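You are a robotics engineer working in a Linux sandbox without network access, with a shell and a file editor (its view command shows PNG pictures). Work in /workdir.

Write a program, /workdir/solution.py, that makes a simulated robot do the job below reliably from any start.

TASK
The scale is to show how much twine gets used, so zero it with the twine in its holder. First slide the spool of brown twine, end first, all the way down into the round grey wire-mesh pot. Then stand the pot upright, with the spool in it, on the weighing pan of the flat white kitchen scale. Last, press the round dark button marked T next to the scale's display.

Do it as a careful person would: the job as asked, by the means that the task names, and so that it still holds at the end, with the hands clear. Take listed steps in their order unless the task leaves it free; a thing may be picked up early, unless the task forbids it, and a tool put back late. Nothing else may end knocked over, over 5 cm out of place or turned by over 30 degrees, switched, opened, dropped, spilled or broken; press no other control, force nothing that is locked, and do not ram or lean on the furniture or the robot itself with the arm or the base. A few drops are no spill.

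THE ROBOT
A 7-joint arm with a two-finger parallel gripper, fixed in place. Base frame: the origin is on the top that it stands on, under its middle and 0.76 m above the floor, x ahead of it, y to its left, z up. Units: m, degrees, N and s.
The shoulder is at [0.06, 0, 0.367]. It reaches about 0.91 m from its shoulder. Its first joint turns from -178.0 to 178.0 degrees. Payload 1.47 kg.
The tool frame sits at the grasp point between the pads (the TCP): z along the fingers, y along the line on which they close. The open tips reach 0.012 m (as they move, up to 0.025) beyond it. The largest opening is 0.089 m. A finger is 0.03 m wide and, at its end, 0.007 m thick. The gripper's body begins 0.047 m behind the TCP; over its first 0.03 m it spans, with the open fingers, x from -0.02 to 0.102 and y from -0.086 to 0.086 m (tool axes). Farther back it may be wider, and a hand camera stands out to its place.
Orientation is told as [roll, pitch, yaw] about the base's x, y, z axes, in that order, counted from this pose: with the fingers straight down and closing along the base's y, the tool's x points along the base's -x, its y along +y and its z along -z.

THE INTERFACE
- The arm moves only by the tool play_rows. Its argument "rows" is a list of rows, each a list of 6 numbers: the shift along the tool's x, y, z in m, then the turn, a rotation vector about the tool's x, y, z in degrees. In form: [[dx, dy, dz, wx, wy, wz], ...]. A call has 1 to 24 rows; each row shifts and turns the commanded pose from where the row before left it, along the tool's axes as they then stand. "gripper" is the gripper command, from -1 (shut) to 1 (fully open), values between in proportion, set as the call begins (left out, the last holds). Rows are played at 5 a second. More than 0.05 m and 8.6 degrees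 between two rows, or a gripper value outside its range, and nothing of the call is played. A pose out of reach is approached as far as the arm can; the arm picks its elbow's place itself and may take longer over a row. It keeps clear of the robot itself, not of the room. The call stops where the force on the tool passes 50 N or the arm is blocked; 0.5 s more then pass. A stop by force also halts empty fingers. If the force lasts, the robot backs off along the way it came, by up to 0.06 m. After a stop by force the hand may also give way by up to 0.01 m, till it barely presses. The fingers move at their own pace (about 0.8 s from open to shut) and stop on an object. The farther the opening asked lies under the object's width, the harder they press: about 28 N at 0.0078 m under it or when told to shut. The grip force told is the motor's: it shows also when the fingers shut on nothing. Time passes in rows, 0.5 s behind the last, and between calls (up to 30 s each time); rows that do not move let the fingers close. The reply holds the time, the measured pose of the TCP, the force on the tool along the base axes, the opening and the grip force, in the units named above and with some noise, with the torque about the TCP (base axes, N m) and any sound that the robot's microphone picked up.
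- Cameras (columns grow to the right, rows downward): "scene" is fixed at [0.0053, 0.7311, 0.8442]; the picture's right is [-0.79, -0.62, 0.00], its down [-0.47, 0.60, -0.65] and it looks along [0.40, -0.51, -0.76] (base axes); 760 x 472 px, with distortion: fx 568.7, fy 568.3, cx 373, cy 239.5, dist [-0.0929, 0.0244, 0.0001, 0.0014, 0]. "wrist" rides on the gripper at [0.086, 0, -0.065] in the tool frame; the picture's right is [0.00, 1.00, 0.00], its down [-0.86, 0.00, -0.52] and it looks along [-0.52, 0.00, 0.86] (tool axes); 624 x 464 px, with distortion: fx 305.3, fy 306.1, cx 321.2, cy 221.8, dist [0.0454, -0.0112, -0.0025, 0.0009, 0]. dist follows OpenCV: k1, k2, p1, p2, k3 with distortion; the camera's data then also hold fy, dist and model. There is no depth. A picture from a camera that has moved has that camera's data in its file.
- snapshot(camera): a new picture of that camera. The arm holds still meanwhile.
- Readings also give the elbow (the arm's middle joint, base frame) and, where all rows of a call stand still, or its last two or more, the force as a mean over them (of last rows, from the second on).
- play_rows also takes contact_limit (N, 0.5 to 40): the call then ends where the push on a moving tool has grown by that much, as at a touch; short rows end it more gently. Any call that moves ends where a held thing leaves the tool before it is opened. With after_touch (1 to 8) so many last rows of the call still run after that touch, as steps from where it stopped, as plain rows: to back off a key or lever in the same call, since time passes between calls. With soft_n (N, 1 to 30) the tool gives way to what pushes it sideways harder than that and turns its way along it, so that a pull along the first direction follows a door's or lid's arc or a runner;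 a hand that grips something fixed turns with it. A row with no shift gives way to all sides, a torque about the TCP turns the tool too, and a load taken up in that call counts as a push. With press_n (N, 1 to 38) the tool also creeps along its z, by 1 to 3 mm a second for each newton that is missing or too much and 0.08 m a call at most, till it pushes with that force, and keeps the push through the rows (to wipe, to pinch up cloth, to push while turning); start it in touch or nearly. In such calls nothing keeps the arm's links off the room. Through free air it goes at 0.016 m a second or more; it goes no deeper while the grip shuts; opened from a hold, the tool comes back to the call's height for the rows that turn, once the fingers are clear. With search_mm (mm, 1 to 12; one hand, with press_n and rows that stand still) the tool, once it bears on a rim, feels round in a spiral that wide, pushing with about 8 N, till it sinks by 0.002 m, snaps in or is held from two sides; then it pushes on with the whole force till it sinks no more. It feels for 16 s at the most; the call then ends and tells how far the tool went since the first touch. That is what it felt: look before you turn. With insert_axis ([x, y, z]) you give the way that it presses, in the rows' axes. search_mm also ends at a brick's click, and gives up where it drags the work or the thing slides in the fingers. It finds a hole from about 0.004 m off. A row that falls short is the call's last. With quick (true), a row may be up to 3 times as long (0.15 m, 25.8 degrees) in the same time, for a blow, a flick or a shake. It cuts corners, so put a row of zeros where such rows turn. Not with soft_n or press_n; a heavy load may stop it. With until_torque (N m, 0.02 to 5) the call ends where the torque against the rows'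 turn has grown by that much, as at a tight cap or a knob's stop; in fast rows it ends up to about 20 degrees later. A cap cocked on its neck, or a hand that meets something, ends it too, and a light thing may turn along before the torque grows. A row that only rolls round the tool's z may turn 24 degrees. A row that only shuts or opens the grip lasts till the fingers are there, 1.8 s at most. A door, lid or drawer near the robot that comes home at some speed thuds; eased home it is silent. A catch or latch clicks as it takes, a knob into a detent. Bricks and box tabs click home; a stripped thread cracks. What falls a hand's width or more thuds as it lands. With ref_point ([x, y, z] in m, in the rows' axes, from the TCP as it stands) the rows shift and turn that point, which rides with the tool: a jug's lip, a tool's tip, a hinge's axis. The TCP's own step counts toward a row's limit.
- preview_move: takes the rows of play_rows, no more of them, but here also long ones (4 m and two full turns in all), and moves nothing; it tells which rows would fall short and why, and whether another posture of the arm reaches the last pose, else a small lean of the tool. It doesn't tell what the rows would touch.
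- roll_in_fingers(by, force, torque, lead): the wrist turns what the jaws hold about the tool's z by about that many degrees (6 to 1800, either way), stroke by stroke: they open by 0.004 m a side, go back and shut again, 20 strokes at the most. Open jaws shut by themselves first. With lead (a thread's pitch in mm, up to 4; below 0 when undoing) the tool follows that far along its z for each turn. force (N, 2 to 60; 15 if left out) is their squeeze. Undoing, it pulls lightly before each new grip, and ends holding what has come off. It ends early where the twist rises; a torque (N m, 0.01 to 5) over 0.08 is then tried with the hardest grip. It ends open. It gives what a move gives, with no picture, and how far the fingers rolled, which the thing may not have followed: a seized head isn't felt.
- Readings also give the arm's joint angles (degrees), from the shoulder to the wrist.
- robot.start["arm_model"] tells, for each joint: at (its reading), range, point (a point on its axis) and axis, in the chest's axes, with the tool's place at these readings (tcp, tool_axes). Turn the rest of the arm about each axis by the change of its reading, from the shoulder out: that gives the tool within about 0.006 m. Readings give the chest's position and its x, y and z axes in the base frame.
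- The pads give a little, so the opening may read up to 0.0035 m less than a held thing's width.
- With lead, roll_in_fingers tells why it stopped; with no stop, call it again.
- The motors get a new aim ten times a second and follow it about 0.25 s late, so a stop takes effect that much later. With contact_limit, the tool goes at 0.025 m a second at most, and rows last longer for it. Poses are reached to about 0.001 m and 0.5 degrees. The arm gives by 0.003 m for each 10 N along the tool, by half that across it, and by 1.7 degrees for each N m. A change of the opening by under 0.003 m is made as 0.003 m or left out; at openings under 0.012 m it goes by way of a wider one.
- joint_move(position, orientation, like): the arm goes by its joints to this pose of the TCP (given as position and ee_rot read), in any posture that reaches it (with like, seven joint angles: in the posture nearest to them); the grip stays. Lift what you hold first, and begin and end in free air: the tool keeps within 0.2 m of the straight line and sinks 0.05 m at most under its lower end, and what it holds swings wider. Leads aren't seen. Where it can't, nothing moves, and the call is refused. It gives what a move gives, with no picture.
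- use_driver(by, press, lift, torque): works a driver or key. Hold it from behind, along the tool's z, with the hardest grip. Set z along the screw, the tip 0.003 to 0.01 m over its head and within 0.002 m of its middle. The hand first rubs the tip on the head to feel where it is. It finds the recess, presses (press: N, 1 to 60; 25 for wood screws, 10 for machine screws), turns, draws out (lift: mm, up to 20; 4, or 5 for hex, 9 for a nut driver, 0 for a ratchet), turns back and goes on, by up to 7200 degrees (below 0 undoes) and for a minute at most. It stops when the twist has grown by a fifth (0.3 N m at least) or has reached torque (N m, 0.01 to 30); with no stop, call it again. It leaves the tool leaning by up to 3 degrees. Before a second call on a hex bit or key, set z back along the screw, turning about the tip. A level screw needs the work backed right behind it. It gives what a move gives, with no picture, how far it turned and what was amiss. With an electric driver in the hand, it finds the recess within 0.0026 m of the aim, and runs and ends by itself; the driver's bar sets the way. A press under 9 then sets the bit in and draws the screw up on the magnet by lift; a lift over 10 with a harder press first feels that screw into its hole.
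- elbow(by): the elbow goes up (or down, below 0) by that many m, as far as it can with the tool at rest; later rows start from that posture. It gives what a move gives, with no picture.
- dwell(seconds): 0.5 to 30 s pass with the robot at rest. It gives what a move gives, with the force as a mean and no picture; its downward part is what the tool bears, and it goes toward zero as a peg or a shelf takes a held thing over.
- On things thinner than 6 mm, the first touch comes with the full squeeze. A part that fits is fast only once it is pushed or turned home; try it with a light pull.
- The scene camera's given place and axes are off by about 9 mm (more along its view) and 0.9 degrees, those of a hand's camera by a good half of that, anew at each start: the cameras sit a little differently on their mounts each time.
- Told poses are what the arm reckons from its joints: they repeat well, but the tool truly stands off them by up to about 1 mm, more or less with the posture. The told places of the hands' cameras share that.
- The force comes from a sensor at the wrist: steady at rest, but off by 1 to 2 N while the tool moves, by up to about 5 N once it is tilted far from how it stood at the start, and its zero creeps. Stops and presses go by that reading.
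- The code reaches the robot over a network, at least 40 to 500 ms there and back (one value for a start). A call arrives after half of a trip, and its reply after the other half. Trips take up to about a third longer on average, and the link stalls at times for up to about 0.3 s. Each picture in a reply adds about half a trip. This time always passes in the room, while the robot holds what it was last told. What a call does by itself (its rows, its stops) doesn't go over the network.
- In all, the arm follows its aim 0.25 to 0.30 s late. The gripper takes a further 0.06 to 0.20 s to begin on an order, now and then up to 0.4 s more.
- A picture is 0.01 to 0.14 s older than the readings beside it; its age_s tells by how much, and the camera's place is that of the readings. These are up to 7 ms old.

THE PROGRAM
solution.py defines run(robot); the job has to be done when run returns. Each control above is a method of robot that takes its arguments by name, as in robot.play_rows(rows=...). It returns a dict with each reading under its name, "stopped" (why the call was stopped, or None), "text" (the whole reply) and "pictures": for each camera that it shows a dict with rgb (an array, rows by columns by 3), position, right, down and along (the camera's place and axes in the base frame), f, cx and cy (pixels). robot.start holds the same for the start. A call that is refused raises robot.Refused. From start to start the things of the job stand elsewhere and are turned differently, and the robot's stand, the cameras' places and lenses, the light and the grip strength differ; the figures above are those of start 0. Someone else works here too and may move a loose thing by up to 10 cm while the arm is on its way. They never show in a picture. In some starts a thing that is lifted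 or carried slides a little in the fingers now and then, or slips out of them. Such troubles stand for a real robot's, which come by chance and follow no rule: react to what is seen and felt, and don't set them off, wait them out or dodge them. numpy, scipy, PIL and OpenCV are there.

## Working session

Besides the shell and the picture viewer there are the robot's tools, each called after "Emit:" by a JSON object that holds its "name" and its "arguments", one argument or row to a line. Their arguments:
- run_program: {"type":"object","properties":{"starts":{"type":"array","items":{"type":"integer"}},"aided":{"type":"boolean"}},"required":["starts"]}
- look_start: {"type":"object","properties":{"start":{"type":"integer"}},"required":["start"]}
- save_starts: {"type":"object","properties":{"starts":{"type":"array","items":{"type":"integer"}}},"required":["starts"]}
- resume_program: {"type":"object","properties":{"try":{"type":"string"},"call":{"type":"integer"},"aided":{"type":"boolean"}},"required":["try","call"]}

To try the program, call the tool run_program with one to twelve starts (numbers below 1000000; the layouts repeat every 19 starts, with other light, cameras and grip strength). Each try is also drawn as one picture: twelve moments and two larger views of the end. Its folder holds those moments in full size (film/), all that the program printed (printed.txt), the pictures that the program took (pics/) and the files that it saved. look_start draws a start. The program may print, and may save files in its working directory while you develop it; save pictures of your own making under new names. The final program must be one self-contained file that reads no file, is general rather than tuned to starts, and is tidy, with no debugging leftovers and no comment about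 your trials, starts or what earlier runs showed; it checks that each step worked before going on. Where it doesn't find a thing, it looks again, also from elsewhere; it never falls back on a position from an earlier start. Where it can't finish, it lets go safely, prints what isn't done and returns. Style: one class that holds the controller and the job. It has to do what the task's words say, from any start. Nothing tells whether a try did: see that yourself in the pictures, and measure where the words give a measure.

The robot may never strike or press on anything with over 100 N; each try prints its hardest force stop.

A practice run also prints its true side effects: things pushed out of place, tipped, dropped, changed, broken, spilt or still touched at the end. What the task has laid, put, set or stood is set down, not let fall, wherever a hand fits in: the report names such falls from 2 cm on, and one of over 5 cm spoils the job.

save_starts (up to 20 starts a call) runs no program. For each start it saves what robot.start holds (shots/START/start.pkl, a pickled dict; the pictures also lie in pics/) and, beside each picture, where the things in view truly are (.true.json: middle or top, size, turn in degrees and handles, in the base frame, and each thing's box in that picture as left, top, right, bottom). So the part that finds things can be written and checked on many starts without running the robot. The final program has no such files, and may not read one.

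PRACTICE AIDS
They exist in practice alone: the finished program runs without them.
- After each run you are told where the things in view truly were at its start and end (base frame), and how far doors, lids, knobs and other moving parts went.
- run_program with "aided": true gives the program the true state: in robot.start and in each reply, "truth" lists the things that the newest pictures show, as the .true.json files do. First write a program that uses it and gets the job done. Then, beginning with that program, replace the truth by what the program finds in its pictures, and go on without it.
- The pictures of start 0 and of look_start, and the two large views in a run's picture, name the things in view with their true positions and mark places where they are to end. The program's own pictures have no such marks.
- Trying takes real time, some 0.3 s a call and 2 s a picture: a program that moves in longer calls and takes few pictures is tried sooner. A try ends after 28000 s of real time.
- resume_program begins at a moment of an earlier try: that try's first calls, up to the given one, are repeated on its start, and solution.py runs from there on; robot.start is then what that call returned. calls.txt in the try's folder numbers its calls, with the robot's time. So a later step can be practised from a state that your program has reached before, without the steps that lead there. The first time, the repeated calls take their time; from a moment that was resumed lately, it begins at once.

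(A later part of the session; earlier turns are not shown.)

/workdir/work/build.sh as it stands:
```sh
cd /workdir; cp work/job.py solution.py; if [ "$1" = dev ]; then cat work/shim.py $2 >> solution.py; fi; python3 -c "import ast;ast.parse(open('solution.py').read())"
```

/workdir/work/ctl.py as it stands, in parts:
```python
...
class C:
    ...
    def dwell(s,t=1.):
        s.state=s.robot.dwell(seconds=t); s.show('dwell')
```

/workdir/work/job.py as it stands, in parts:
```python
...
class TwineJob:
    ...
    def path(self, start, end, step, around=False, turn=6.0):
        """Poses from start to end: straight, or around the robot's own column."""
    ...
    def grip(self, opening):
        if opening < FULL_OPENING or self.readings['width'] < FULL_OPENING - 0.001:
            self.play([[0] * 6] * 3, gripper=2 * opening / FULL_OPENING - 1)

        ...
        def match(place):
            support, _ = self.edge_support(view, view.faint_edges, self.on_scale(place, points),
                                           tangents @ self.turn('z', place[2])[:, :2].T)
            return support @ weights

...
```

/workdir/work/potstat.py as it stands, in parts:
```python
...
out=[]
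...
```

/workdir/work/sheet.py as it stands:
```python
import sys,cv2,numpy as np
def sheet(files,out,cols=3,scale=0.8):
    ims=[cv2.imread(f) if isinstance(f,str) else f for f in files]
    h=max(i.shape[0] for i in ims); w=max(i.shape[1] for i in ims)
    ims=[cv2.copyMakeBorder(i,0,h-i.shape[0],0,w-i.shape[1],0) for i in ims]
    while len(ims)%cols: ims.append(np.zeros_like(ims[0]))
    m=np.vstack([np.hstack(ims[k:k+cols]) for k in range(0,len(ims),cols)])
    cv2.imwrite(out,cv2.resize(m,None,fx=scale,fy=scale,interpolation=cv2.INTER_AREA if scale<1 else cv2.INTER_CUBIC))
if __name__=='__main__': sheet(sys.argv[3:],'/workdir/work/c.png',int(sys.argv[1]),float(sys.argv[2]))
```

Emit:
{"name": "run_program", "arguments": {
  "starts": [3000,3001,3002,3003,3004,3005,3006,3007,3008,3009,3010,3011]
}}

```text
start 3000: the program ran to its end; ended at 137 s after 69 calls; force stops 0; side effects: none; picture: runs/031_start3000/film.png
truly, at the start (base frame, m): cord spool middle [0.494, 0.098, 0.056], turned -171.0 degrees; pen pot middle [0.374, 0.063, 0.049], turned -172.0 degrees; kitchen scale pan top [0.792, -0.032, 0.018], turned 0.0 degrees; kitchen scale tare button middle [0.847, -0.136, 0.019], slid to -0.0 (shut 0.0, open 0.002); red and white braid middle [0.395, 0.312, 0.087], its own corners [[0.349, 0.152, 0.003], [0.375, 0.141, 0.003], [0.417, 0.405, 0.03], [0.389, 0.404, 0.029]], 63% lying open; unfinished rope basket middle [0.361, 0.347, 0.089], turned -178.0 degrees; loaded glue stick middle [0.181, 0.218, 0.113], slid to 0.0 (shut 0.0, open 0.1); flat-back pearl middle [0.652, 0.377, 0.006], turned 0.0 degrees; ribbon rose middle [0.64, 0.413, 0.01], turned 94.0 degrees; flat-back pearl middle [0.69, 0.389, 0.006], turned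 0.0 degrees; kitchen scale middle [0.792, -0.05, 0.009], turned 0.0 degrees; glue gun middle [0.188, 0.255, 0.066], turned 0.0 degrees; flat-back pearl middle [0.728, 0.374, 0.006], turned 0.0 degrees; ribbon rose middle [0.668, 0.421, 0.01], turned 107.0 degrees; green and white spare braid middle [0.855, 0.105, 0.003], its own corners [[1.105, 0.091, 0.003], [1.105, 0.119, 0.003], [0.605, 0.119, 0.003], [0.605, 0.091, 0.003]], 100% lying open; length of white cord middle [0.848, 0.22, 0.002]
truly, at the end (base frame, m): cord spool middle [0.789, -0.031, 0.078], turned -161.0 degrees; pen pot middle [0.79, -0.031, 0.067], turned -164.0 degrees; kitchen scale pan top [0.792, -0.032, 0.018], turned 0.0 degrees; kitchen scale tare button middle [0.847, -0.136, 0.019], slid to -0.0 (shut 0.0, open 0.002); kitchen scale middle [0.792, -0.05, 0.009], turned 0.0 degrees; green and white spare braid middle [0.855, 0.105, 0.003], its own corners [[1.105, 0.091, 0.003], [1.105, 0.119, 0.003], [0.605, 0.119, 0.003], [0.605, 0.091, 0.003]], 100% lying open; length of red ribbon middle [0.87, 0.154, 0.0], its own corners [[1.07, 0.16, 0.0], [1.069, 0.173, 0.0], [0.67, 0.148, 0.0], [0.671, 0.135, 0.0]], 100% lying open; length of white cord middle [0.848, 0.22, 0.002]; clothes peg middle [0.833, 0.308, 0.005], turned 140.0 degrees; peg jaw middle [0.834, 0.316, 0.005], turned to -0.0 degrees (shut 0.0, open 14.0)
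truly, parts that move: kitchen scale tare button slides from 0 (shut) to 2 (open) mm: -0 at the start, -0 to -0 on the way, -0 at the end; loaded glue stick slides from 0 (shut) to 100 (open) mm: 0 at the start, 0 to 0 on the way, 0 at the end; glue gun switch slides from 0 (shut) to 7 (open) mm: 7 at the start, 7 to 7 on the way, 7 at the end; glue gun trigger turns from 0 (shut) to 22 (open) degrees: -0 at the start, -0 to -0 on the way, -0 at the end; feed collar slides from 0 (shut) to 6 (open) mm: -0 at the start, -0 to -0 on the way, -0 at the end; wire stand turns from 0 (shut) to 70 (open) degrees: -0 at the start, -0 to -0 on the way, -0 at the end; peg jaw turns from 0 (shut) to 14 (open) degrees: -0 at the start, -0 to -0 on the way, -0 at the end; peg jaw turns from 0 (shut) to 14 (open) degrees: -0 at the start, -0 to -0 on the way, -0 at the end
Done: the spool is in the pot, the pot is on the pan, and the scale is zeroed.

start 3001: the program ran to its end; ended at 152 s after 79 calls; force stops 0; side effects: none; picture: runs/031_start3001/film.png
truly, at the start (base frame, m): cord spool middle [-0.004, -0.184, 0.056], turned -72.0 degrees; pen pot middle [0.209, 0.14, 0.049], turned 143.0 degrees; kitchen scale pan top [0.41, 0.226, 0.018], turned 45.0 degrees; kitchen scale tare button middle [0.523, 0.192, 0.019], slid to -0.0 (shut 0.0, open 0.002); kitchen scale middle [0.423, 0.213, 0.009], turned 45.0 degrees; green and white spare braid middle [0.248, 0.325, 0.003], its own corners [[0.434, 0.492, 0.003], [0.414, 0.512, 0.003], [0.061, 0.158, 0.003], [0.081, 0.139, 0.003]], 100% lying open; length of red ribbon middle [0.224, 0.37, 0.0], its own corners [[0.361, 0.516, 0.0], [0.351, 0.525, 0.0], [0.086, 0.225, 0.0], [0.096,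 0.216, 0.0]], 100% lying open; length of white cord middle [0.162, 0.402, 0.002]
truly, at the end (base frame, m): cord spool middle [0.412, 0.226, 0.078], turned 76.0 degrees; pen pot middle [0.409, 0.224, 0.067], turned 137.0 degrees; kitchen scale tare button middle [0.523, 0.192, 0.019], slid to -0.0 (shut 0.0, open 0.002); kitchen scale middle [0.423, 0.213, 0.009], turned 45.0 degrees; green and white spare braid middle [0.248, 0.325, 0.003], its own corners [[0.434, 0.492, 0.003], [0.414, 0.512, 0.003], [0.061, 0.158, 0.003], [0.081, 0.139, 0.003]], 100% lying open; length of red ribbon middle [0.224, 0.37, 0.0], its own corners [[0.361, 0.516, 0.0], [0.351, 0.525, 0.0], [0.086, 0.225, 0.0], [0.096, 0.216, 0.0]], 100% lying open; length of white cord middle [0.162, 0.402, 0.002]
truly, parts that move: kitchen scale tare button slides from 0 (shut) to 2 (open) mm: -0 at the start, -0 to -0 on the way, -0 at the end; peg jaw turns from 0 (shut) to 14 (open) degrees: -0 at the start, -0 to -0 on the way, -0 at the end; loaded glue stick slides from 0 (shut) to 100 (open) mm: 0 at the start, 0 to 0 on the way, 0 at the end; glue gun trigger turns from 0 (shut) to 22 (open) degrees: -0 at the start, -0 to -0 on the way, -0 at the end; feed collar slides from 0 (shut) to 6 (open) mm: -0 at the start, -0 to -0 on the way, -0 at the end; wire stand turns from 0 (shut) to 70 (open) degrees: -0 at the start, -0 to -0 on the way, -0 at the end
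Done: the spool is in the pot, the pot is on the pan, and the scale is zeroed.

start 3002: the program ran to its end; ended at 229 s after 108 calls; force stops 0; side effects: none; picture: runs/031_start3002/film.png
truly, at the start (base frame, m): cord spool middle [0.212, 0.221, 0.056], turned -154.0 degrees; pen pot middle [0.379, 0.479, 0.049], turned 74.0 degrees; kitchen scale pan top [0.535, 0.56, 0.018], turned 45.0 degrees; kitchen scale tare button middle [0.647, 0.525, 0.019], slid to -0.0 (shut 0.0, open 0.002)
truly, at the end (base frame, m): cord spool middle [0.534, 0.563, 0.078], turned 147.0 degrees; pen pot middle [0.533, 0.561, 0.067], turned 64.0 degrees; kitchen scale tare button middle [0.647, 0.525, 0.019], slid to -0.0 (shut 0.0, open 0.002); kitchen scale middle [0.547, 0.547, 0.009], turned 45.0 degrees; green and white spare braid middle [0.318, 0.537, 0.003], its own corners [[0.505, 0.704, 0.003], [0.485, 0.724, 0.003], [0.132, 0.37, 0.003], [0.151, 0.351, 0.003]], 100% lying open; length of red ribbon middle [0.294, 0.583, 0.0], its own corners [[0.432, 0.728, 0.0], [0.422, 0.737, 0.0], [0.157, 0.437, 0.0], [0.167, 0.428, 0.0]], 100% lying open; length of white cord middle [0.232, 0.614, 0.002]
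truly, parts that move: kitchen scale tare button slides from 0 (shut) to 2 (open) mm: -0 at the start, -0 to -0 on the way, -0 at the end; peg jaw turns from 0 (shut) to 14 (open) degrees: -0 at the start, -0 to -0 on the way, -0 at the end; peg jaw turns from 0 (shut) to 14 (open) degrees: -0 at the start, -0 to -0 on the way, -0 at the end; peg jaw turns from 0 (shut) to 14 (open) degrees: -0 at the start, -0 to -0 on the way, -0 at the end; peg jaw turns from 0 (shut) to 14 (open) degrees: -0 at the start, -0 to -0 on the way, -0 at the end
Done: the spool is in the pot, the pot is on the pan, and the scale is zeroed.

start 3003: the program ran to its end; ended at 140 s after 68 calls; force stops 0; side effects: none; picture: runs/031_start3003/film.png
truly, at the start (base frame, m): cord spool middle [0.313, -0.209, 0.056], turned 173.0 degrees; pen pot middle [0.429, -0.324, 0.049], turned -62.0 degrees; kitchen scale pan top [0.513, -0.487, 0.018], turned -45.0 degrees; kitchen scale tare button middle [0.478, -0.599, 0.019], slid to -0.0 (shut 0.0, open 0.002); flat-back pearl middle [0.567, 0.033, 0.006], turned -45.0 degrees; clothes peg middle [0.595, -0.089, 0.005], turned 95.0 degrees; length of white cord middle [0.543, -0.161, 0.002]; peg jaw middle [0.601, -0.083, 0.005], turned to -0.0 degrees (shut 0.0, open 14.0); flat-back pearl middle [0.515, 0.089, 0.006], turned -45.0 degrees; flat-back pearl middle [0.59, 0.025, 0.006], turned -45.0 degrees; flat-back pearl middle [0.605, -0.007, 0.006], turned -45.0 degrees; flat-back pearl middle [0.551, 0.07, 0.006], turned -45.0 degrees; ribbon rose middle [0.592, 0.077, 0.01], turned -12.0 degrees; ribbon rose middle [0.558, 0.108, 0.01], turned 62.0 degrees; ribbon rose middle [0.532, 0.123, 0.01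], turned 49.0 degrees; length of red ribbon middle [0.512, -0.223, 0.0], its own corners [[0.658, -0.361, 0.0], [0.666, -0.351, 0.0], [0.367, -0.086, 0.0], [0.358, -0.096, 0.0]], 100% lying open
truly, at the end (base frame, m): cord spool middle [0.511, -0.487, 0.078], turned 167.0 degrees; pen pot middle [0.511, -0.486, 0.067], turned -62.0 degrees; kitchen scale tare button middle [0.478, -0.599, 0.019], slid to -0.0 (shut 0.0, open 0.002); kitchen scale middle [0.5, -0.5, 0.009], turned -45.0 degrees; green and white spare braid middle [0.467, -0.247, 0.003], its own corners [[0.634, -0.434, 0.003], [0.654, -0.414, 0.003], [0.3, -0.061, 0.003], [0.28, -0.08, 0.003]], 100% lying open; length of red ribbon middle [0.512, -0.223, 0.0], its own corners [[0.658, -0.361, 0.0], [0.666, -0.351, 0.0], [0.367, -0.086, 0.0], [0.358, -0.096, 0.0]], 100% lying open; length of white cord middle [0.543, -0.161, 0.002]
truly, parts that move: kitchen scale tare button slides from 0 (shut) to 2 (open) mm: -0 at the start, -0 to -0 on the way, -0 at the end; peg jaw turns from 0 (shut) to 14 (open) degrees: -0 at the start, -0 to -0 on the way, -0 at the end; peg jaw turns from 0 (shut) to 14 (open) degrees: -0 at the start, -0 to -0 on the way, -0 at the end; peg jaw turns from 0 (shut) to 14 (open) degrees: -0 at the start, -0 to -0 on the way, -0 at the end; peg jaw turns from 0 (shut) to 14 (open) degrees: -0 at the start, -0 to -0 on the way, -0 at the end
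Done: the spool is in the pot, the pot is on the pan, and the scale is zeroed.

start 3004: the program ran to its end; ended at 122 s after 67 calls; force stops 0; side effects: none; picture: runs/031_start3004/film.png
truly, at the start (base frame, m): cord spool middle [0.34, -0.078, 0.056], turned -141.0 degrees; pen pot middle [0.405, 0.034, 0.049], turned -115.0 degrees; kitchen scale pan top [0.669, 0.018, 0.018], turned 0.0 degrees; kitchen scale tare button middle [0.724, -0.086, 0.019], slid to -0.0 (shut 0.0, open 0.002); kitchen scale middle [0.669, 0.0, 0.009], turned 0.0 degrees; green and white spare braid middle [0.505, 0.155, 0.003], its own corners [[0.755, 0.141, 0.003], [0.755, 0.169, 0.003], [0.255, 0.169, 0.003], [0.255, 0.141, 0.003]], 100% lying open
truly, at the end (base frame, m): cord spool middle [0.666, 0.021, 0.078], turned -123.0 degrees; pen pot middle [0.667, 0.02, 0.067], turned -124.0 degrees; kitchen scale tare button middle [0.724, -0.086, 0.019], slid to -0.0 (shut 0.0, open 0.002); kitchen scale middle [0.669, 0.0, 0.009], turned 0.0 degrees; green and white spare braid middle [0.505, 0.155, 0.003], its own corners [[0.755, 0.141, 0.003], [0.755, 0.169, 0.003], [0.255, 0.169, 0.003], [0.255, 0.141, 0.003]], 100% lying open; length of red ribbon middle [0.52, 0.204, 0.0], its own corners [[0.72, 0.21, 0.0], [0.719, 0.223, 0.0], [0.32, 0.198, 0.0], [0.321, 0.185, 0.0]], 100% lying open; length of white cord middle [0.498, 0.27, 0.002]
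truly, parts that move: kitchen scale tare button slides from 0 (shut) to 2 (open) mm: -0 at the start, -0 to -0 on the way, -0 at the end; peg jaw turns from 0 (shut) to 14 (open) degrees: -0 at the start, -0 to -0 on the way, -0 at the end
Done: the spool is in the pot, the pot is on the pan, and the scale is zeroed.

start 3005: the program ran to its end; ended at 177 s after 102 calls; force stops 0; side effects: none; picture: runs/031_start3005/film.png
truly, at the start (base frame, m): cord spool middle [0.255, -0.187, 0.056], turned -79.0 degrees; pen pot middle [0.24, -0.354, 0.049], turned -52.0 degrees; kitchen scale pan top [0.473, -0.447, 0.018], turned -45.0 degrees; kitchen scale tare button middle [0.438, -0.559, 0.019], slid to -0.0 (shut 0.0, open 0.002); red and white braid middle [0.429, 0.082, 0.087], its own corners [[0.283, 0.002, 0.003], [0.294, -0.024, 0.003], [0.511, 0.133, 0.03], [0.49, 0.152, 0.029]], 63% lying open; flat-back pearl middle [0.657, -0.053, 0.006], turned -45.0 degrees; ribbon rose middle [0.674, -0.019, 0.01], turned 49.0 degrees; unfinished rope basket middle [0.43, 0.132, 0.089], turned 137.0 degrees; flat-back pearl middle [0.692, -0.071, 0.006], turned -45.0 degrees; ribbon rose middle [0.699, -0.033, 0.01], turned 62.0 degrees; flat-back pearl middle [0.709, -0.109, 0.006], turned -45.0 degrees; ribbon rose middle [0.733, -0.064, 0.01], turned -12.0 degrees; trim tray middle [0.732, -0.06, 0.009], turned -45.0 degrees; ribbon bow middle [0.715, 0.009, 0.008], turned -17.0 degrees; flat-back pearl middle [0.732, -0.116, 0.006], turned -45.0 degrees; flat-back pearl middle [0.747, -0.148, 0.006], turned -45.0 degrees
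truly, at the end (base frame, m): cord spool middle [0.47, -0.446, 0.078], turned 118.0 degrees; pen pot middle [0.471, -0.447, 0.067], turned -39.0 degrees; kitchen scale pan top [0.473, -0.447, 0.018], turned -45.0 degrees; kitchen scale tare button middle [0.438, -0.559, 0.019], slid to -0.0 (shut 0.0, open 0.002); kitchen scale middle [0.46, -0.459, 0.009], turned -45.0 degrees; green and white spare braid middle [0.608, -0.389, 0.003], its own corners [[0.775, -0.575, 0.003], [0.795, -0.555, 0.003], [0.441, -0.202, 0.003], [0.422, -0.222, 0.003]], 100% lying open; length of red ribbon middle [0.654, -0.365, 0.0], its own corners [[0.799, -0.502, 0.0], [0.808, -0.492, 0.0], [0.508, -0.227, 0.0], [0.499, -0.237, 0.0]], 100% lying open; length of white cord middle [0.685, -0.303, 0.002]; clothes peg middle [0.736, -0.23, 0.005], turned 95.0 degrees; peg jaw middle [0.743, -0.225, 0.005], turned to -0.0 degrees (shut 0.0, open 14.0)
truly, parts that move: kitchen scale tare button slides from 0 (shut) to 2 (open) mm: -0 at the start, -0 to -0 on the way, -0 at the end; loaded glue stick slides from 0 (shut) to 100 (open) mm: 0 at the start, 0 to 0 on the way, 0 at the end; glue gun trigger turns from 0 (shut) to 22 (open) degrees: -0 at the start, -0 to -0 on the way, -0 at the end; feed collar slides from 0 (shut) to 6 (open) mm: -0 at the start, -0 to -0 on the way, -0 at the end; glue gun switch slides from 0 (shut) to 7 (open) mm: 7 at the start, 7 to 7 on the way, 7 at the end; peg jaw turns from 0 (shut) to 14 (open) degrees: -0 at the start, -0 to -0 on the way, -0 at the end; peg jaw turns from 0 (shut) to 14 (open) degrees: -0 at the start, -0 to -0 on the way, -0 at the end; peg jaw turns from 0 (shut) to 14 (open) degrees: -0 at the start, -0 to -0 on the way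, -0 at the end
Done: the spool is in the pot, the pot is on the pan, and the scale is zeroed.

start 3006: the program ran to its end; ended at 258 s after 158 calls; force stops 0; side effects: none; picture: runs/031_start3006/film.png
truly, at the start (base frame, m): cord spool middle [0.252, 0.047, 0.056], turned -124.0 degrees; pen pot middle [0.631, -0.052, 0.049], turned -118.0 degrees; kitchen scale pan top [0.845, 0.018, 0.018], turned 0.0 degrees; kitchen scale tare button middle [0.9, -0.086, 0.019], slid to -0.0 (shut 0.0, open 0.002); red and white braid middle [0.445, 0.362, 0.087], its own corners [[0.399, 0.202, 0.003], [0.425, 0.191, 0.003], [0.467, 0.455, 0.03], [0.439, 0.454, 0.029]], 63% lying open; loaded glue stick middle [0.231, 0.268, 0.113], slid to 0.0 (shut 0.0, open 0.1); unfinished rope basket middle [0.411, 0.397, 0.089], turned -178.0 degrees; glue gun middle [0.238, 0.305, 0.066], turned 0.0 degrees; cord offcut middle [0.281, 0.357, 0.003], turned 0.0 degrees; wire stand middle [0.2, 0.355, 0.005], turned to -0.0 degrees (shut 0.0, open 70.0)
truly, at the end (base frame, m): cord spool middle [0.847, 0.023, 0.078], turned -131.0 degrees; pen pot middle [0.847, 0.02, 0.067], turned -103.0 degrees; kitchen scale pan top [0.845, 0.018, 0.018], turned 0.0 degrees; kitchen scale tare button middle [0.9, -0.086, 0.019], slid to -0.0 (shut 0.0, open 0.002); kitchen scale middle [0.845, 0.0, 0.009], turned 0.0 degrees; green and white spare braid middle [0.905, 0.155, 0.003], its own corners [[1.155, 0.141, 0.003], [1.155, 0.169, 0.003], [0.655, 0.169, 0.003], [0.655, 0.141, 0.003]], 100% lying open; length of red ribbon middle [0.92, 0.204, 0.0], its own corners [[1.12, 0.21, 0.0], [1.119, 0.223, 0.0], [0.72, 0.198, 0.0], [0.721, 0.185,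 0.0]], 100% lying open; length of white cord middle [0.898, 0.27, 0.002]; clothes peg middle [0.883, 0.358, 0.005], turned 140.0 degrees; peg jaw middle [0.884, 0.366, 0.005], turned to -0.0 degrees (shut 0.0, open 14.0)
truly, parts that move: kitchen scale tare button slides from 0 (shut) to 2 (open) mm: -0 at the start, -0 to -0 on the way, -0 at the end; loaded glue stick slides from 0 (shut) to 100 (open) mm: 0 at the start, 0 to 0 on the way, 0 at the end; wire stand turns from 0 (shut) to 70 (open) degrees: -0 at the start, -0 to -0 on the way, -0 at the end; glue gun switch slides from 0 (shut) to 7 (open) mm: 7 at the start, 7 to 7 on the way, 7 at the end; glue gun trigger turns from 0 (shut) to 22 (open) degrees: -0 at the start, -0 to -0 on the way, -0 at the end; peg jaw turns from 0 (shut) to 14 (open) degrees: -0 at the start, -0 to -0 on the way, -0 at the end; peg jaw turns from 0 (shut) to 14 (open) degrees: -0 at the start, -0 to -0 on the way, -0 at the end; peg jaw turns from 0 (shut) to 14 (open) degrees: -0 at the start, -0 to -0 on the way, -0 at the end
Done: the spool is in the pot, the pot is on the pan, and the scale is zeroed.

start 3007: the program ran to its end; ended at 241 s after 143 calls; force stops 0; side effects: spool on the floor; spool was dropped, not set down; picture: runs/031_start3007/film.png
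truly, at the start (base frame, m): cord spool middle [0.429, 0.32, 0.056], turned -62.0 degrees; pen pot middle [0.297, 0.359, 0.049], turned 7.0 degrees; kitchen scale pan top [0.496, 0.522, 0.018], turned 45.0 degrees; kitchen scale tare button middle [0.609, 0.487, 0.019], slid to -0.0 (shut 0.0, open 0.002); kitchen scale middle [0.509, 0.509, 0.009], turned 45.0 degrees; green and white spare braid middle [0.318, 0.537, 0.003], its own corners [[0.505, 0.704, 0.003], [0.485, 0.724, 0.003], [0.132, 0.371, 0.003], [0.151, 0.351, 0.003]], 100% lying open; length of red ribbon middle [0.294, 0.583, 0.0], its own corners [[0.432, 0.728, 0.0], [0.422, 0.737, 0.0], [0.157, 0.437, 0.0], [0.167, 0.428, 0.0]], 100% lying open
truly, at the end (base frame, m): pen pot middle [0.421, 0.331, 0.049], turned 28.0 degrees; kitchen scale pan top [0.496, 0.522, 0.018], turned 45.0 degrees; kitchen scale tare button middle [0.609, 0.487, 0.019], slid to -0.0 (shut 0.0, open 0.002)
truly, parts that move: kitchen scale tare button slides from 0 (shut) to 2 (open) mm: -0 at the start, -0 to -0 on the way, -0 at the end; peg jaw turns from 0 (shut) to 14 (open) degrees: -0 at the start, -0 to -0 on the way, -0 at the end
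Stopped, because the spool is nowhere to be seen. Not done: put the spool into the pot; stand the pot on the pan; zero the scale.

start 3008: the program ran to its end; ended at 115 s after 67 calls; force stops 0; side effects: none; picture: runs/031_start3008/film.png
truly, at the start (base frame, m): cord spool middle [0.429, -0.149, 0.056], turned -17.0 degrees; pen pot middle [0.375, -0.314, 0.049], turned 173.0 degrees; kitchen scale pan top [0.51, -0.484, 0.018], turned -45.0 degrees; kitchen scale tare button middle [0.475, -0.597, 0.019], slid to -0.0 (shut 0.0, open 0.002); kitchen scale middle [0.497, -0.497, 0.009], turned -45.0 degrees; green and white spare braid middle [0.608, -0.389, 0.003], its own corners [[0.775, -0.575, 0.003], [0.795, -0.555, 0.003], [0.441, -0.202, 0.003], [0.422, -0.222, 0.003]], 100% lying open; length of red ribbon middle [0.654, -0.365, 0.0], its own corners [[0.799, -0.502, 0.0], [0.808, -0.492, 0.0], [0.508, -0.227, 0.0], [0.499, -0.237, 0.0]], 100% lying open
truly, at the end (base frame, m): cord spool middle [0.511, -0.486, 0.078], turned -50.0 degrees; pen pot middle [0.509, -0.486, 0.067], turned 166.0 degrees; kitchen scale tare button middle [0.475, -0.597, 0.019], slid to -0.0 (shut 0.0, open 0.002); kitchen scale middle [0.497, -0.497, 0.009], turned -45.0 degrees; green and white spare braid middle [0.608, -0.389, 0.003], its own corners [[0.775, -0.575, 0.003], [0.795, -0.555, 0.003], [0.441, -0.202, 0.003], [0.422, -0.222, 0.003]], 100% lying open; length of red ribbon middle [0.654, -0.365, 0.0], its own corners [[0.799, -0.502, 0.0], [0.808, -0.492, 0.0], [0.508, -0.227, 0.0], [0.499, -0.237, 0.0]], 100% lying open; length of white cord middle [0.685, -0.303, 0.002]; clothes peg middle [0.736, -0.23, 0.005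], turned 95.0 degrees; peg jaw middle [0.743, -0.225, 0.005], turned to -0.0 degrees (shut 0.0, open 14.0)
truly, parts that move: kitchen scale tare button slides from 0 (shut) to 2 (open) mm: -0 at the start, -0 to -0 on the way, -0 at the end; peg jaw turns from 0 (shut) to 14 (open) degrees: -0 at the start, -0 to -0 on the way, -0 at the end; glue gun switch slides from 0 (shut) to 7 (open) mm: 7 at the start, 7 to 7 on the way, 7 at the end; loaded glue stick slides from 0 (shut) to 100 (open) mm: 0 at the start, 0 to 0 on the way, 0 at the end; glue gun trigger turns from 0 (shut) to 22 (open) degrees: -0 at the start, -0 to -0 on the way, -0 at the end
Done: the spool is in the pot, the pot is on the pan, and the scale is zeroed.

start 3009: the program ran to its end; ended at 155 s after 87 calls; force stops 0; side effects: none; picture: runs/031_start3009/film.png
truly, at the start (base frame, m): cord spool middle [0.282, -0.088, 0.056], turned -31.0 degrees; pen pot middle [0.386, -0.092, 0.049], turned -99.0 degrees; kitchen scale pan top [0.749, 0.018, 0.018], turned 0.0 degrees; kitchen scale tare button middle [0.804, -0.086, 0.019], slid to -0.0 (shut 0.0, open 0.002); kitchen scale middle [0.749, 0.0, 0.009], turned 0.0 degrees; green and white spare braid middle [0.605, 0.155, 0.003], its own corners [[0.855, 0.141, 0.003], [0.855, 0.169, 0.003], [0.355, 0.169, 0.003], [0.355, 0.141, 0.003]], 100% lying open; length of red ribbon middle [0.62, 0.204, 0.0], its own corners [[0.82, 0.21, 0.0], [0.819, 0.223, 0.0], [0.42, 0.198, 0.0], [0.421, 0.185, 0.0]], 100% lying open
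truly, at the end (base frame, m): cord spool middle [0.748, 0.018, 0.078], turned -9.0 degrees; pen pot middle [0.749, 0.017, 0.067], turned -74.0 degrees; kitchen scale pan top [0.749, 0.018, 0.018], turned 0.0 degrees; kitchen scale tare button middle [0.804, -0.086, 0.019], slid to -0.0 (shut 0.0, open 0.002); kitchen scale middle [0.749, 0.0, 0.009], turned 0.0 degrees; green and white spare braid middle [0.605, 0.155, 0.003], its own corners [[0.855, 0.141, 0.003], [0.855, 0.169, 0.003], [0.355, 0.169, 0.003], [0.355, 0.141, 0.003]], 100% lying open; length of red ribbon middle [0.62, 0.204, 0.0], its own corners [[0.82, 0.21, 0.0], [0.819, 0.223, 0.0], [0.42, 0.198, 0.0], [0.421, 0.185, 0.0]], 100% lying open; length of white cord middle [0.598, 0.27, 0.002]; clothes peg middle [0.583, 0.358, 0.005], turned 140.0 degrees; peg jaw middle [0.584, 0.366, 0.005], turned to -0.0 degrees (shut 0.0, open 14.0)
truly, parts that move: kitchen scale tare button slides from 0 (shut) to 2 (open) mm: -0 at the start, -0 to -0 on the way, -0 at the end; peg jaw turns from 0 (shut) to 14 (open) degrees: -0 at the start, -0 to -0 on the way, -0 at the end
Done: the spool is in the pot, the pot is on the pan, and the scale is zeroed.

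start 3010: the program ran to its end; ended at 119 s after 68 calls; force stops 0; side effects: none; picture: runs/031_start3010/film.png
truly, at the start (base frame, m): cord spool middle [0.315, -0.344, 0.056], turned -142.0 degrees; pen pot middle [0.468, -0.348, 0.049], turned 134.0 degrees; kitchen scale pan top [0.576, -0.551, 0.018], turned -45.0 degrees; kitchen scale tare button middle [0.542, -0.663, 0.019], slid to -0.0 (shut 0.0, open 0.002)
truly, at the end (base frame, m): cord spool middle [0.578, -0.549, 0.078], turned -139.0 degrees; pen pot middle [0.577, -0.551, 0.067], turned 127.0 degrees; kitchen scale tare button middle [0.542, -0.663, 0.019], slid to -0.0 (shut 0.0, open 0.002); kitchen scale middle [0.564, -0.564, 0.009], turned -45.0 degrees; green and white spare braid middle [0.608, -0.389, 0.003], its own corners [[0.775, -0.576, 0.003], [0.795, -0.556, 0.003], [0.441, -0.202, 0.003], [0.421, -0.222, 0.003]], 100% lying open; length of red ribbon middle [0.653, -0.365, 0.0], its own corners [[0.799, -0.502, 0.0], [0.808, -0.492, 0.0], [0.508, -0.227, 0.0], [0.499, -0.237, 0.0]], 100% lying open; length of white cord middle [0.685, -0.303, 0.002]; clothes peg middle [0.736, -0.23, 0.005], turned 95.0 degrees; peg jaw middle [0.743, -0.225, 0.005], turned to -0.0 degrees (shut 0.0, open 14.0)
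truly, parts that move: kitchen scale tare button slides from 0 (shut) to 2 (open) mm: -0 at the start, -0 to -0 on the way, -0 at the end; peg jaw turns from 0 (shut) to 14 (open) degrees: -0 at the start, -0 to -0 on the way, -0 at the end; peg jaw turns from 0 (shut) to 14 (open) degrees: -0 at the start, -0 to -0 on the way, -0 at the end; peg jaw turns from 0 (shut) to 14 (open) degrees: -0 at the start, -0 to -0 on the way, -0 at the end
Done: the spool is in the pot, the pot is on the pan, and the scale is zeroed.

start 3011: the program ran to its end; ended at 122 s after 71 calls; force stops 0; side effects: none; picture: runs/031_start3011/film.png
truly, at the start (base frame, m): cord spool middle [0.279, 0.351, 0.056], turned 94.0 degrees; pen pot middle [0.361, 0.27, 0.049], turned -3.0 degrees; kitchen scale pan top [0.546, 0.571, 0.018], turned 45.0 degrees; kitchen scale tare button middle [0.658, 0.537, 0.019], slid to -0.0 (shut 0.0, open 0.002); kitchen scale middle [0.559, 0.558, 0.009], turned 45.0 degrees; green and white spare braid middle [0.318, 0.537, 0.003], its own corners [[0.505, 0.704, 0.003], [0.485, 0.724, 0.003], [0.132, 0.37, 0.003], [0.151, 0.351, 0.003]], 100% lying open
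truly, at the end (base frame, m): cord spool middle [0.543, 0.575, 0.078], turned 75.0 degrees; pen pot middle [0.544, 0.574, 0.067], turned 7.0 degrees; kitchen scale pan top [0.546, 0.571, 0.018], turned 45.0 degrees; kitchen scale tare button middle [0.658, 0.537, 0.019], slid to -0.0 (shut 0.0, open 0.002); kitchen scale middle [0.559, 0.558, 0.009], turned 45.0 degrees; green and white spare braid middle [0.318, 0.537, 0.003], its own corners [[0.505, 0.704, 0.003], [0.485, 0.724, 0.003], [0.132, 0.37, 0.003], [0.151, 0.351, 0.003]], 100% lying open; length of red ribbon middle [0.294, 0.583, 0.0], its own corners [[0.432, 0.728, 0.0], [0.422, 0.737, 0.0], [0.157, 0.437, 0.0], [0.167, 0.428, 0.0]], 100% lying open; length of white cord middle [0.232, 0.614, 0.002]
truly, parts that move: kitchen scale tare button slides from 0 (shut) to 2 (open) mm: -0 at the start, -0 to -0 on the way, -0 at the end; peg jaw turns from 0 (shut) to 14 (open) degrees: -0 at the start, -0 to -0 on the way, -0 at the end; peg jaw turns from 0 (shut) to 14 (open) degrees: -0 at the start, -0 to -0 on the way, -0 at the end; peg jaw turns from 0 (shut) to 14 (open) degrees: -0 at the start, -0 to -0 on the way, -0 at the end
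Done: the spool is in the pot, the pot is on the pan, and the scale is zeroed.
```

```bash
cd /workdir; grep -c dwell runs/031_*/calls.txt | tr '\n' ' '; sed -n '15,62p' runs/031_start3007/calls.txt | tr '\n' ';'; ls runs/031_start3007/pics/*.png | xargs -n1 basename | tr '\n' ' '; python3 - <<'E'
import sys,glob,cv2,os
sys.path.insert(0,'/workdir/work')
from sheet import sheet
ims=[]
for f in sorted(glob.glob('/workdir/runs/031_start3007/pics/*.png'))[5:17]:
    im=cv2.resize(cv2.imread(f),(624,464)); cv2.putText(im,os.path.basename(f),(5,25),0,0.9,(0,255,255),2); ims.append(im)
sheet(ims,'/workdir/work/c.png',4,0.6)
E
```

```text
runs/031_start3000/calls.txt:0 runs/031_start3001/calls.txt:0 runs/031_start3002/calls.txt:0 runs/031_start3003/calls.txt:0 runs/031_start3004/calls.txt:0 runs/031_start3005/calls.txt:0 runs/031_start3006/calls.txt:5 runs/031_start3007/calls.txt:2 runs/031_start3008/calls.txt:0 runs/031_start3009/calls.txt:1 runs/031_start3010/calls.txt:0 runs/031_start3011/calls.txt:0 15 33.1 s snapshot;16 35.3 s play_rows;17 35.5 s snapshot;18 36.2 s preview_move;19 37.1 s play_rows;20 40.4 s play_rows;21 40.6 s snapshot;22 41.8 s play_rows;23 45.5 s play_rows;24 45.6 s snapshot;25 47.5 s play_rows;26 48.9 s play_rows;27 52.2 s play_rows;28 54.1 s play_rows;29 56.3 s dwell;30 57.2 s play_rows;31 57.4 s snapshot;32 59.8 s play_rows;33 60.0 s snapshot;34 61.7 s preview_move;35 66.2 s play_rows;36 66.4 s snapshot;37 66.8 s preview_move;38 72.3 s play_rows;39 73.6 s play_rows;40 73.8 s snapshot;41 75.9 s preview_move;42 77.8 s play_rows;43 83.3 s play_rows;44 84.6 s play_rows;45 85.0 s snapshot;46 86.1 s play_rows;47 89.6 s play_rows;48 89.8 s snapshot;49 91.7 s play_rows;50 93.7 s play_rows;51 95.2 s play_rows;52 97.1 s play_rows;53 99.3 s dwell;54 100.7 s play_rows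;55 105.4 s play_rows;56 105.6 s snapshot;57 107.0 s preview_move;58 111.5 s play_rows;59 112.4 s play_rows;60 112.6 s snapshot;61 112.9 s preview_move;62 118.5 s play_rows;000_scene.png 000_wrist.png 005_wrist.png 008_wrist.png 012_wrist.png 016_wrist.png 020_wrist.png 022_wrist.png 027_wrist.png 031_wrist.png 040_wrist.png 042_wrist.png 046_wrist.png 051_wrist.png 058_wrist.png 062_wrist.png 072_wrist.png 077_wrist.png 083_wrist.png 089_wrist.png 094_wrist.png 107_wrist.png 110_wrist.png 113_wrist.png 114_scene.png 116_wrist.png 119_wrist.png 120_scene.png 122_wrist.png 125_wrist.png 126_scene.png 132_wrist.png 133_scene.png 135_wrist.png 136_scene.png 142_wrist.png 143_scene.png 162_wrist.png 163_scene.png 165_wrist.png 166_scene.png 169_wrist.png 170_scene.png 
```

View /workdir/work/c.png

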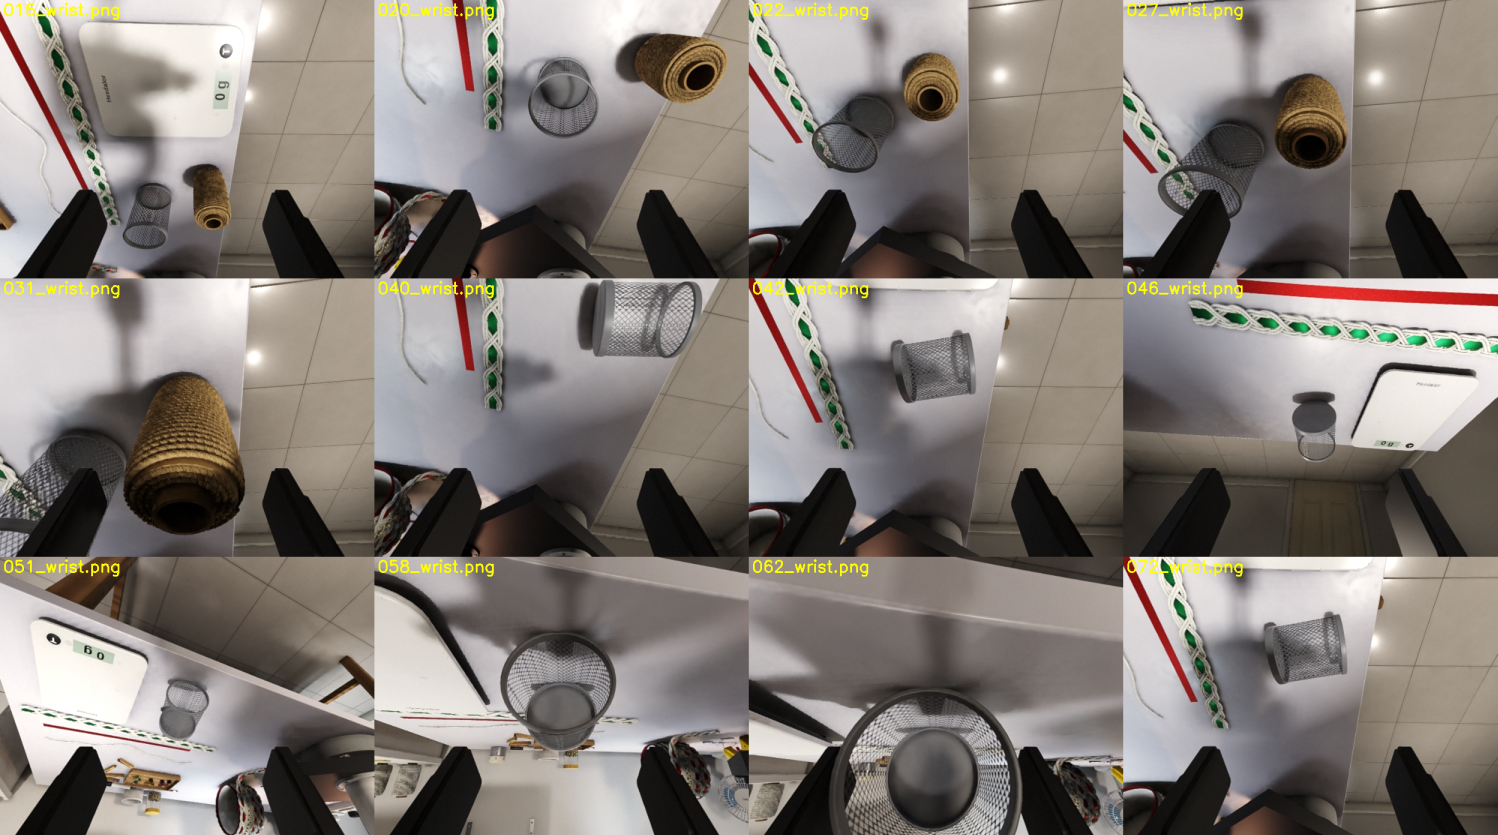

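```bash
cd /workdir; cat > solution.py <<'E'
def run(robot):
    print(robot.start['text'][:600])
    robot.snapshot(camera='wrist')
    robot.snapshot(camera='scene')
    print(robot.dwell(seconds=0.5).get('heard'))
    robot.snapshot(camera='wrist')
    robot.snapshot(camera='scene')
E
```

```text
(no output)
```

Emit:
{"name": "resume_program", "arguments": {
  "try": "031_start3007",
  "call": 27
}}

```text
start 3007: the program ran to its end; ended at 55 s after 5 calls; force stops 0; side effects: pen pot tipped; spool on the floor; spool was dropped, not set down; picture: runs/032_start3007/film.png
truly, at the start (base frame, m): cord spool middle [0.429, 0.32, 0.056], turned -62.0 degrees; pen pot middle [0.297, 0.359, 0.049], turned 7.0 degrees; kitchen scale pan top [0.496, 0.522, 0.018], turned 45.0 degrees; kitchen scale tare button middle [0.609, 0.487, 0.019], slid to -0.0 (shut 0.0, open 0.002); kitchen scale middle [0.509, 0.509, 0.009], turned 45.0 degrees; green and white spare braid middle [0.318, 0.537, 0.003], its own corners [[0.505, 0.704, 0.003], [0.485, 0.724, 0.003], [0.132, 0.371, 0.003], [0.151, 0.351, 0.003]], 100% lying open; length of red ribbon middle [0.294, 0.583, 0.0], its own corners [[0.432, 0.728, 0.0], [0.422, 0.737, 0.0], [0.157, 0.437, 0.0], [0.167, 0.428, 0.0]], 100% lying open
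truly, at the end (base frame, m): pen pot middle [0.406, 0.36, 0.04], turned -125.0 degrees; kitchen scale pan top [0.496, 0.522, 0.018], turned 45.0 degrees; kitchen scale tare button middle [0.609, 0.487, 0.019], slid to -0.0 (shut 0.0, open 0.002); green and white spare braid middle [0.318, 0.537, 0.003], its own corners [[0.505, 0.704, 0.003], [0.485, 0.724, 0.003], [0.132, 0.371, 0.003], [0.151, 0.351, 0.003]], 100% lying open; length of red ribbon middle [0.294, 0.583, 0.0], its own corners [[0.432, 0.728, 0.0], [0.422, 0.737, 0.0], [0.157, 0.437, 0.0], [0.167, 0.428, 0.0]], 100% lying open; kitchen scale middle [0.509, 0.509, 0.009], turned 45.0 degrees; length of white cord middle [0.232, 0.614, 0.002]
truly, parts that move: kitchen scale tare button slides from 0 (shut) to 2 (open) mm: -0 at the start, -0 to -0 on the way, -0 at the end
t: 52.2
position: [0.2965, 0.3594, 0.2281]
ee_rot: [0.0, 0.0, -123.5]
force: [0.2, 0.3, -0.3]
wrist_torque: [-0.04, 0.04, 0.0]
width: 0.052
finger_force: 0.0
joint angles: [53.1, 0.6, 3.6, 133.8, -0.1, 45.6, 0.3]
elbow: [0.0911, 0.046, 0.659]
joints allow a turn about the tool's z of: [170.0, -170.0]
chest position: [-0.0001, -0.0001, 0.3669]
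chest axes: [[1.0, 0.0, 0.0], [0.0, 1.0, 0.0], [0.0, 0.0, 1.0]]
stopped in row 12: the held thing left the tool; the commanded pose is now the measured one
None
```

```bash
cd /workdir; bash work/build.sh; ls runs/032_start3007/film runs/032_start3007/pics | tr '\n' ' '; python3 - <<'E'
import sys,glob,cv2,os
sys.path.insert(0,'/workdir/work')
from sheet import sheet
ims=[]
for f in sorted(glob.glob('/workdir/runs/032_start3007/pics/*.png'))[-6:]:
    im=cv2.resize(cv2.imread(f),(624,464)); cv2.putText(im,os.path.basename(f),(5,25),0,0.9,(0,255,255),2); ims.append(im)
sheet(ims,'/workdir/work/c.png',3,0.7)
E
cat > work/slips.py <<'E'
import glob,re
for f in sorted(glob.glob('/workdir/runs/0*/out.txt')):
    L=open(f).read().split('\n'); grip=None; calls=[]
    for l in L:
        m=re.match(r'    #\d+ play_ ([\d.]+) \[(.*?)\] .* w ([\d.]+) ([\d.]+) q \[.*?\] ?(.*)',l)
        if not m: continue
        t=float(m[1]); p=[float(x) for x in m[2].split(',')]; w=float(m[3]); ff=float(m[4])
        if grip is None and ff>5 and w>0.05: grip=(t,p,w,ff)
        elif grip and 'left the tool' in m[5]:
            d=((p[0]-grip[1][0])**2+(p[1]-grip[1][1])**2)**.5
            print(f.split('/')[-2],'spool' if grip[2]<0.07 else 'pot','F',grip[3],'rise %.3f'%(p[2]-grip[1][2]),'moved %.3f'%d,m[5][:18]); grip=None
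        elif grip and w>0.085: grip=None
E
python3 work/slips.py | awk '!s[substr($1,5) $2 $6 $8]++' | tail -45
```

```text
runs/032_start3007/film: 00_0s.png 01_7s.png 02_15s.png 03_20s.png 04_28s.png 05_33s.png 06_40s.png 07_45s.png 08_52s.png 09_53s.png 10_54s.png 11_55s.png  runs/032_start3007/pics: 037_wrist.json 037_wrist.png 038_scene.json 038_scene.png 040_wrist.json 040_wrist.png 041_scene.json 041_scene.png 010_start10 spool F 19.7 rise 0.034 moved 0.191 stopped in row 11:
010_start10 spool F 19.7 rise 0.035 moved 0.001 stopped in row 3: 
010_start10 spool F 20.3 rise 0.035 moved 0.009 stopped in row 1: 
011_start10 pot F 20.1 rise 0.036 moved 0.001 stopped in row 3: 
011_start5 pot F 28.0 rise 0.035 moved 0.001 stopped in row 3: 
012_start29 pot F 24.6 rise 0.034 moved 0.000 stopped in row 1: 
012_start32 spool F 23.9 rise 0.035 moved 0.000 stopped in row 3: 
012_start32 spool F 24.0 rise 0.122 moved 0.013 stopped in row 4: 
012_start32 pot F 23.7 rise 0.027 moved 0.119 stopped in row 8: 
012_start32 pot F 23.8 rise 0.030 moved 0.151 stopped in row 9: 
015_start13 spool F 26.9 rise 0.042 moved 0.001 stopped in row 1: 
019_start10 spool F 19.6 rise 0.067 moved 0.005 stopped in row 15:
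019_start10 pot F 19.7 rise 0.043 moved 0.150 stopped in row 10:
019_start16 spool F 28.0 rise 0.035 moved 0.001 stopped in row 3: 
020_start1 spool F 20.4 rise 0.035 moved 0.000 stopped in row 3: 
020_start1 pot F 19.6 rise 0.035 moved 0.001 stopped in row 3: 
020_start6 spool F 24.1 rise 0.104 moved 0.064 stopped in row 6: 
020_start6 spool F 23.5 rise 0.124 moved 0.067 stopped in row 7: 
020_start6 pot F 22.3 rise 0.032 moved 0.001 stopped in row 3: 
021_start1 pot F 20.3 rise 0.035 moved 0.000 stopped in row 1: 
021_start12 pot F 26.2 rise 0.053 moved 0.004 stopped in row 10:
021_start6 pot F 23.5 rise 0.063 moved 0.010 stopped in row 11:
022_start18 spool F 28.0 rise 0.035 moved 0.000 stopped in row 3: 
022_start6 spool F 23.4 rise 0.115 moved 0.072 stopped in row 6: 
023_start12 spool F 27.0 rise 0.035 moved 0.001 stopped in row 3: 
023_start5 spool F 27.9 rise 0.035 moved 0.000 stopped in row 3: 
024_start190 spool F 23.9 rise 0.033 moved 0.000 stopped in row 1: 
024_start190 spool F 24.3 rise 0.028 moved 0.098 stopped in row 7: 
024_start200 pot F 27.5 rise 0.045 moved 0.115 stopped in row 8: 
024_start200 pot F 28.1 rise 0.035 moved 0.001 stopped in row 3: 
024_start201 spool F 27.2 rise 0.035 moved 0.001 stopped in row 3: 
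024_start201 pot F 28.6 rise 0.036 moved 0.001 stopped in row 3: 
024_start201 pot F 27.9 rise 0.033 moved 0.252 stopped in row 16:
024_start201 pot F 27.9 rise 0.045 moved 0.110 stopped in row 7: 
024_start201 pot F 27.7 rise 0.048 moved 0.134 stopped in row 9: 
025_start13 spool F 26.8 rise 0.100 moved 0.020 stopped in row 4: 
025_start13 pot F 27.1 rise 0.032 moved 0.121 stopped in row 8: 
027_start396 spool F 27.9 rise 0.036 moved 0.000 stopped in row 3: 
027_start396 pot F 27.4 rise 0.104 moved 0.017 stopped in row 4: 
028_start1009 spool F 28.3 rise 0.036 moved 0.000 stopped in row 3: 
028_start1009 spool F 28.0 rise 0.035 moved 0.001 stopped in row 3: 
028_start1010 spool F 27.7 rise 0.114 moved 0.069 stopped in row 6: 
028_start1010 pot F 27.5 rise 0.035 moved 0.000 stopped in row 3: 
030_start2002 spool F 27.6 rise 0.124 moved 0.020 stopped in row 5: 
030_start2003 pot F 27.1 rise 0.042 moved 0.111 stopped in row 8: 
```

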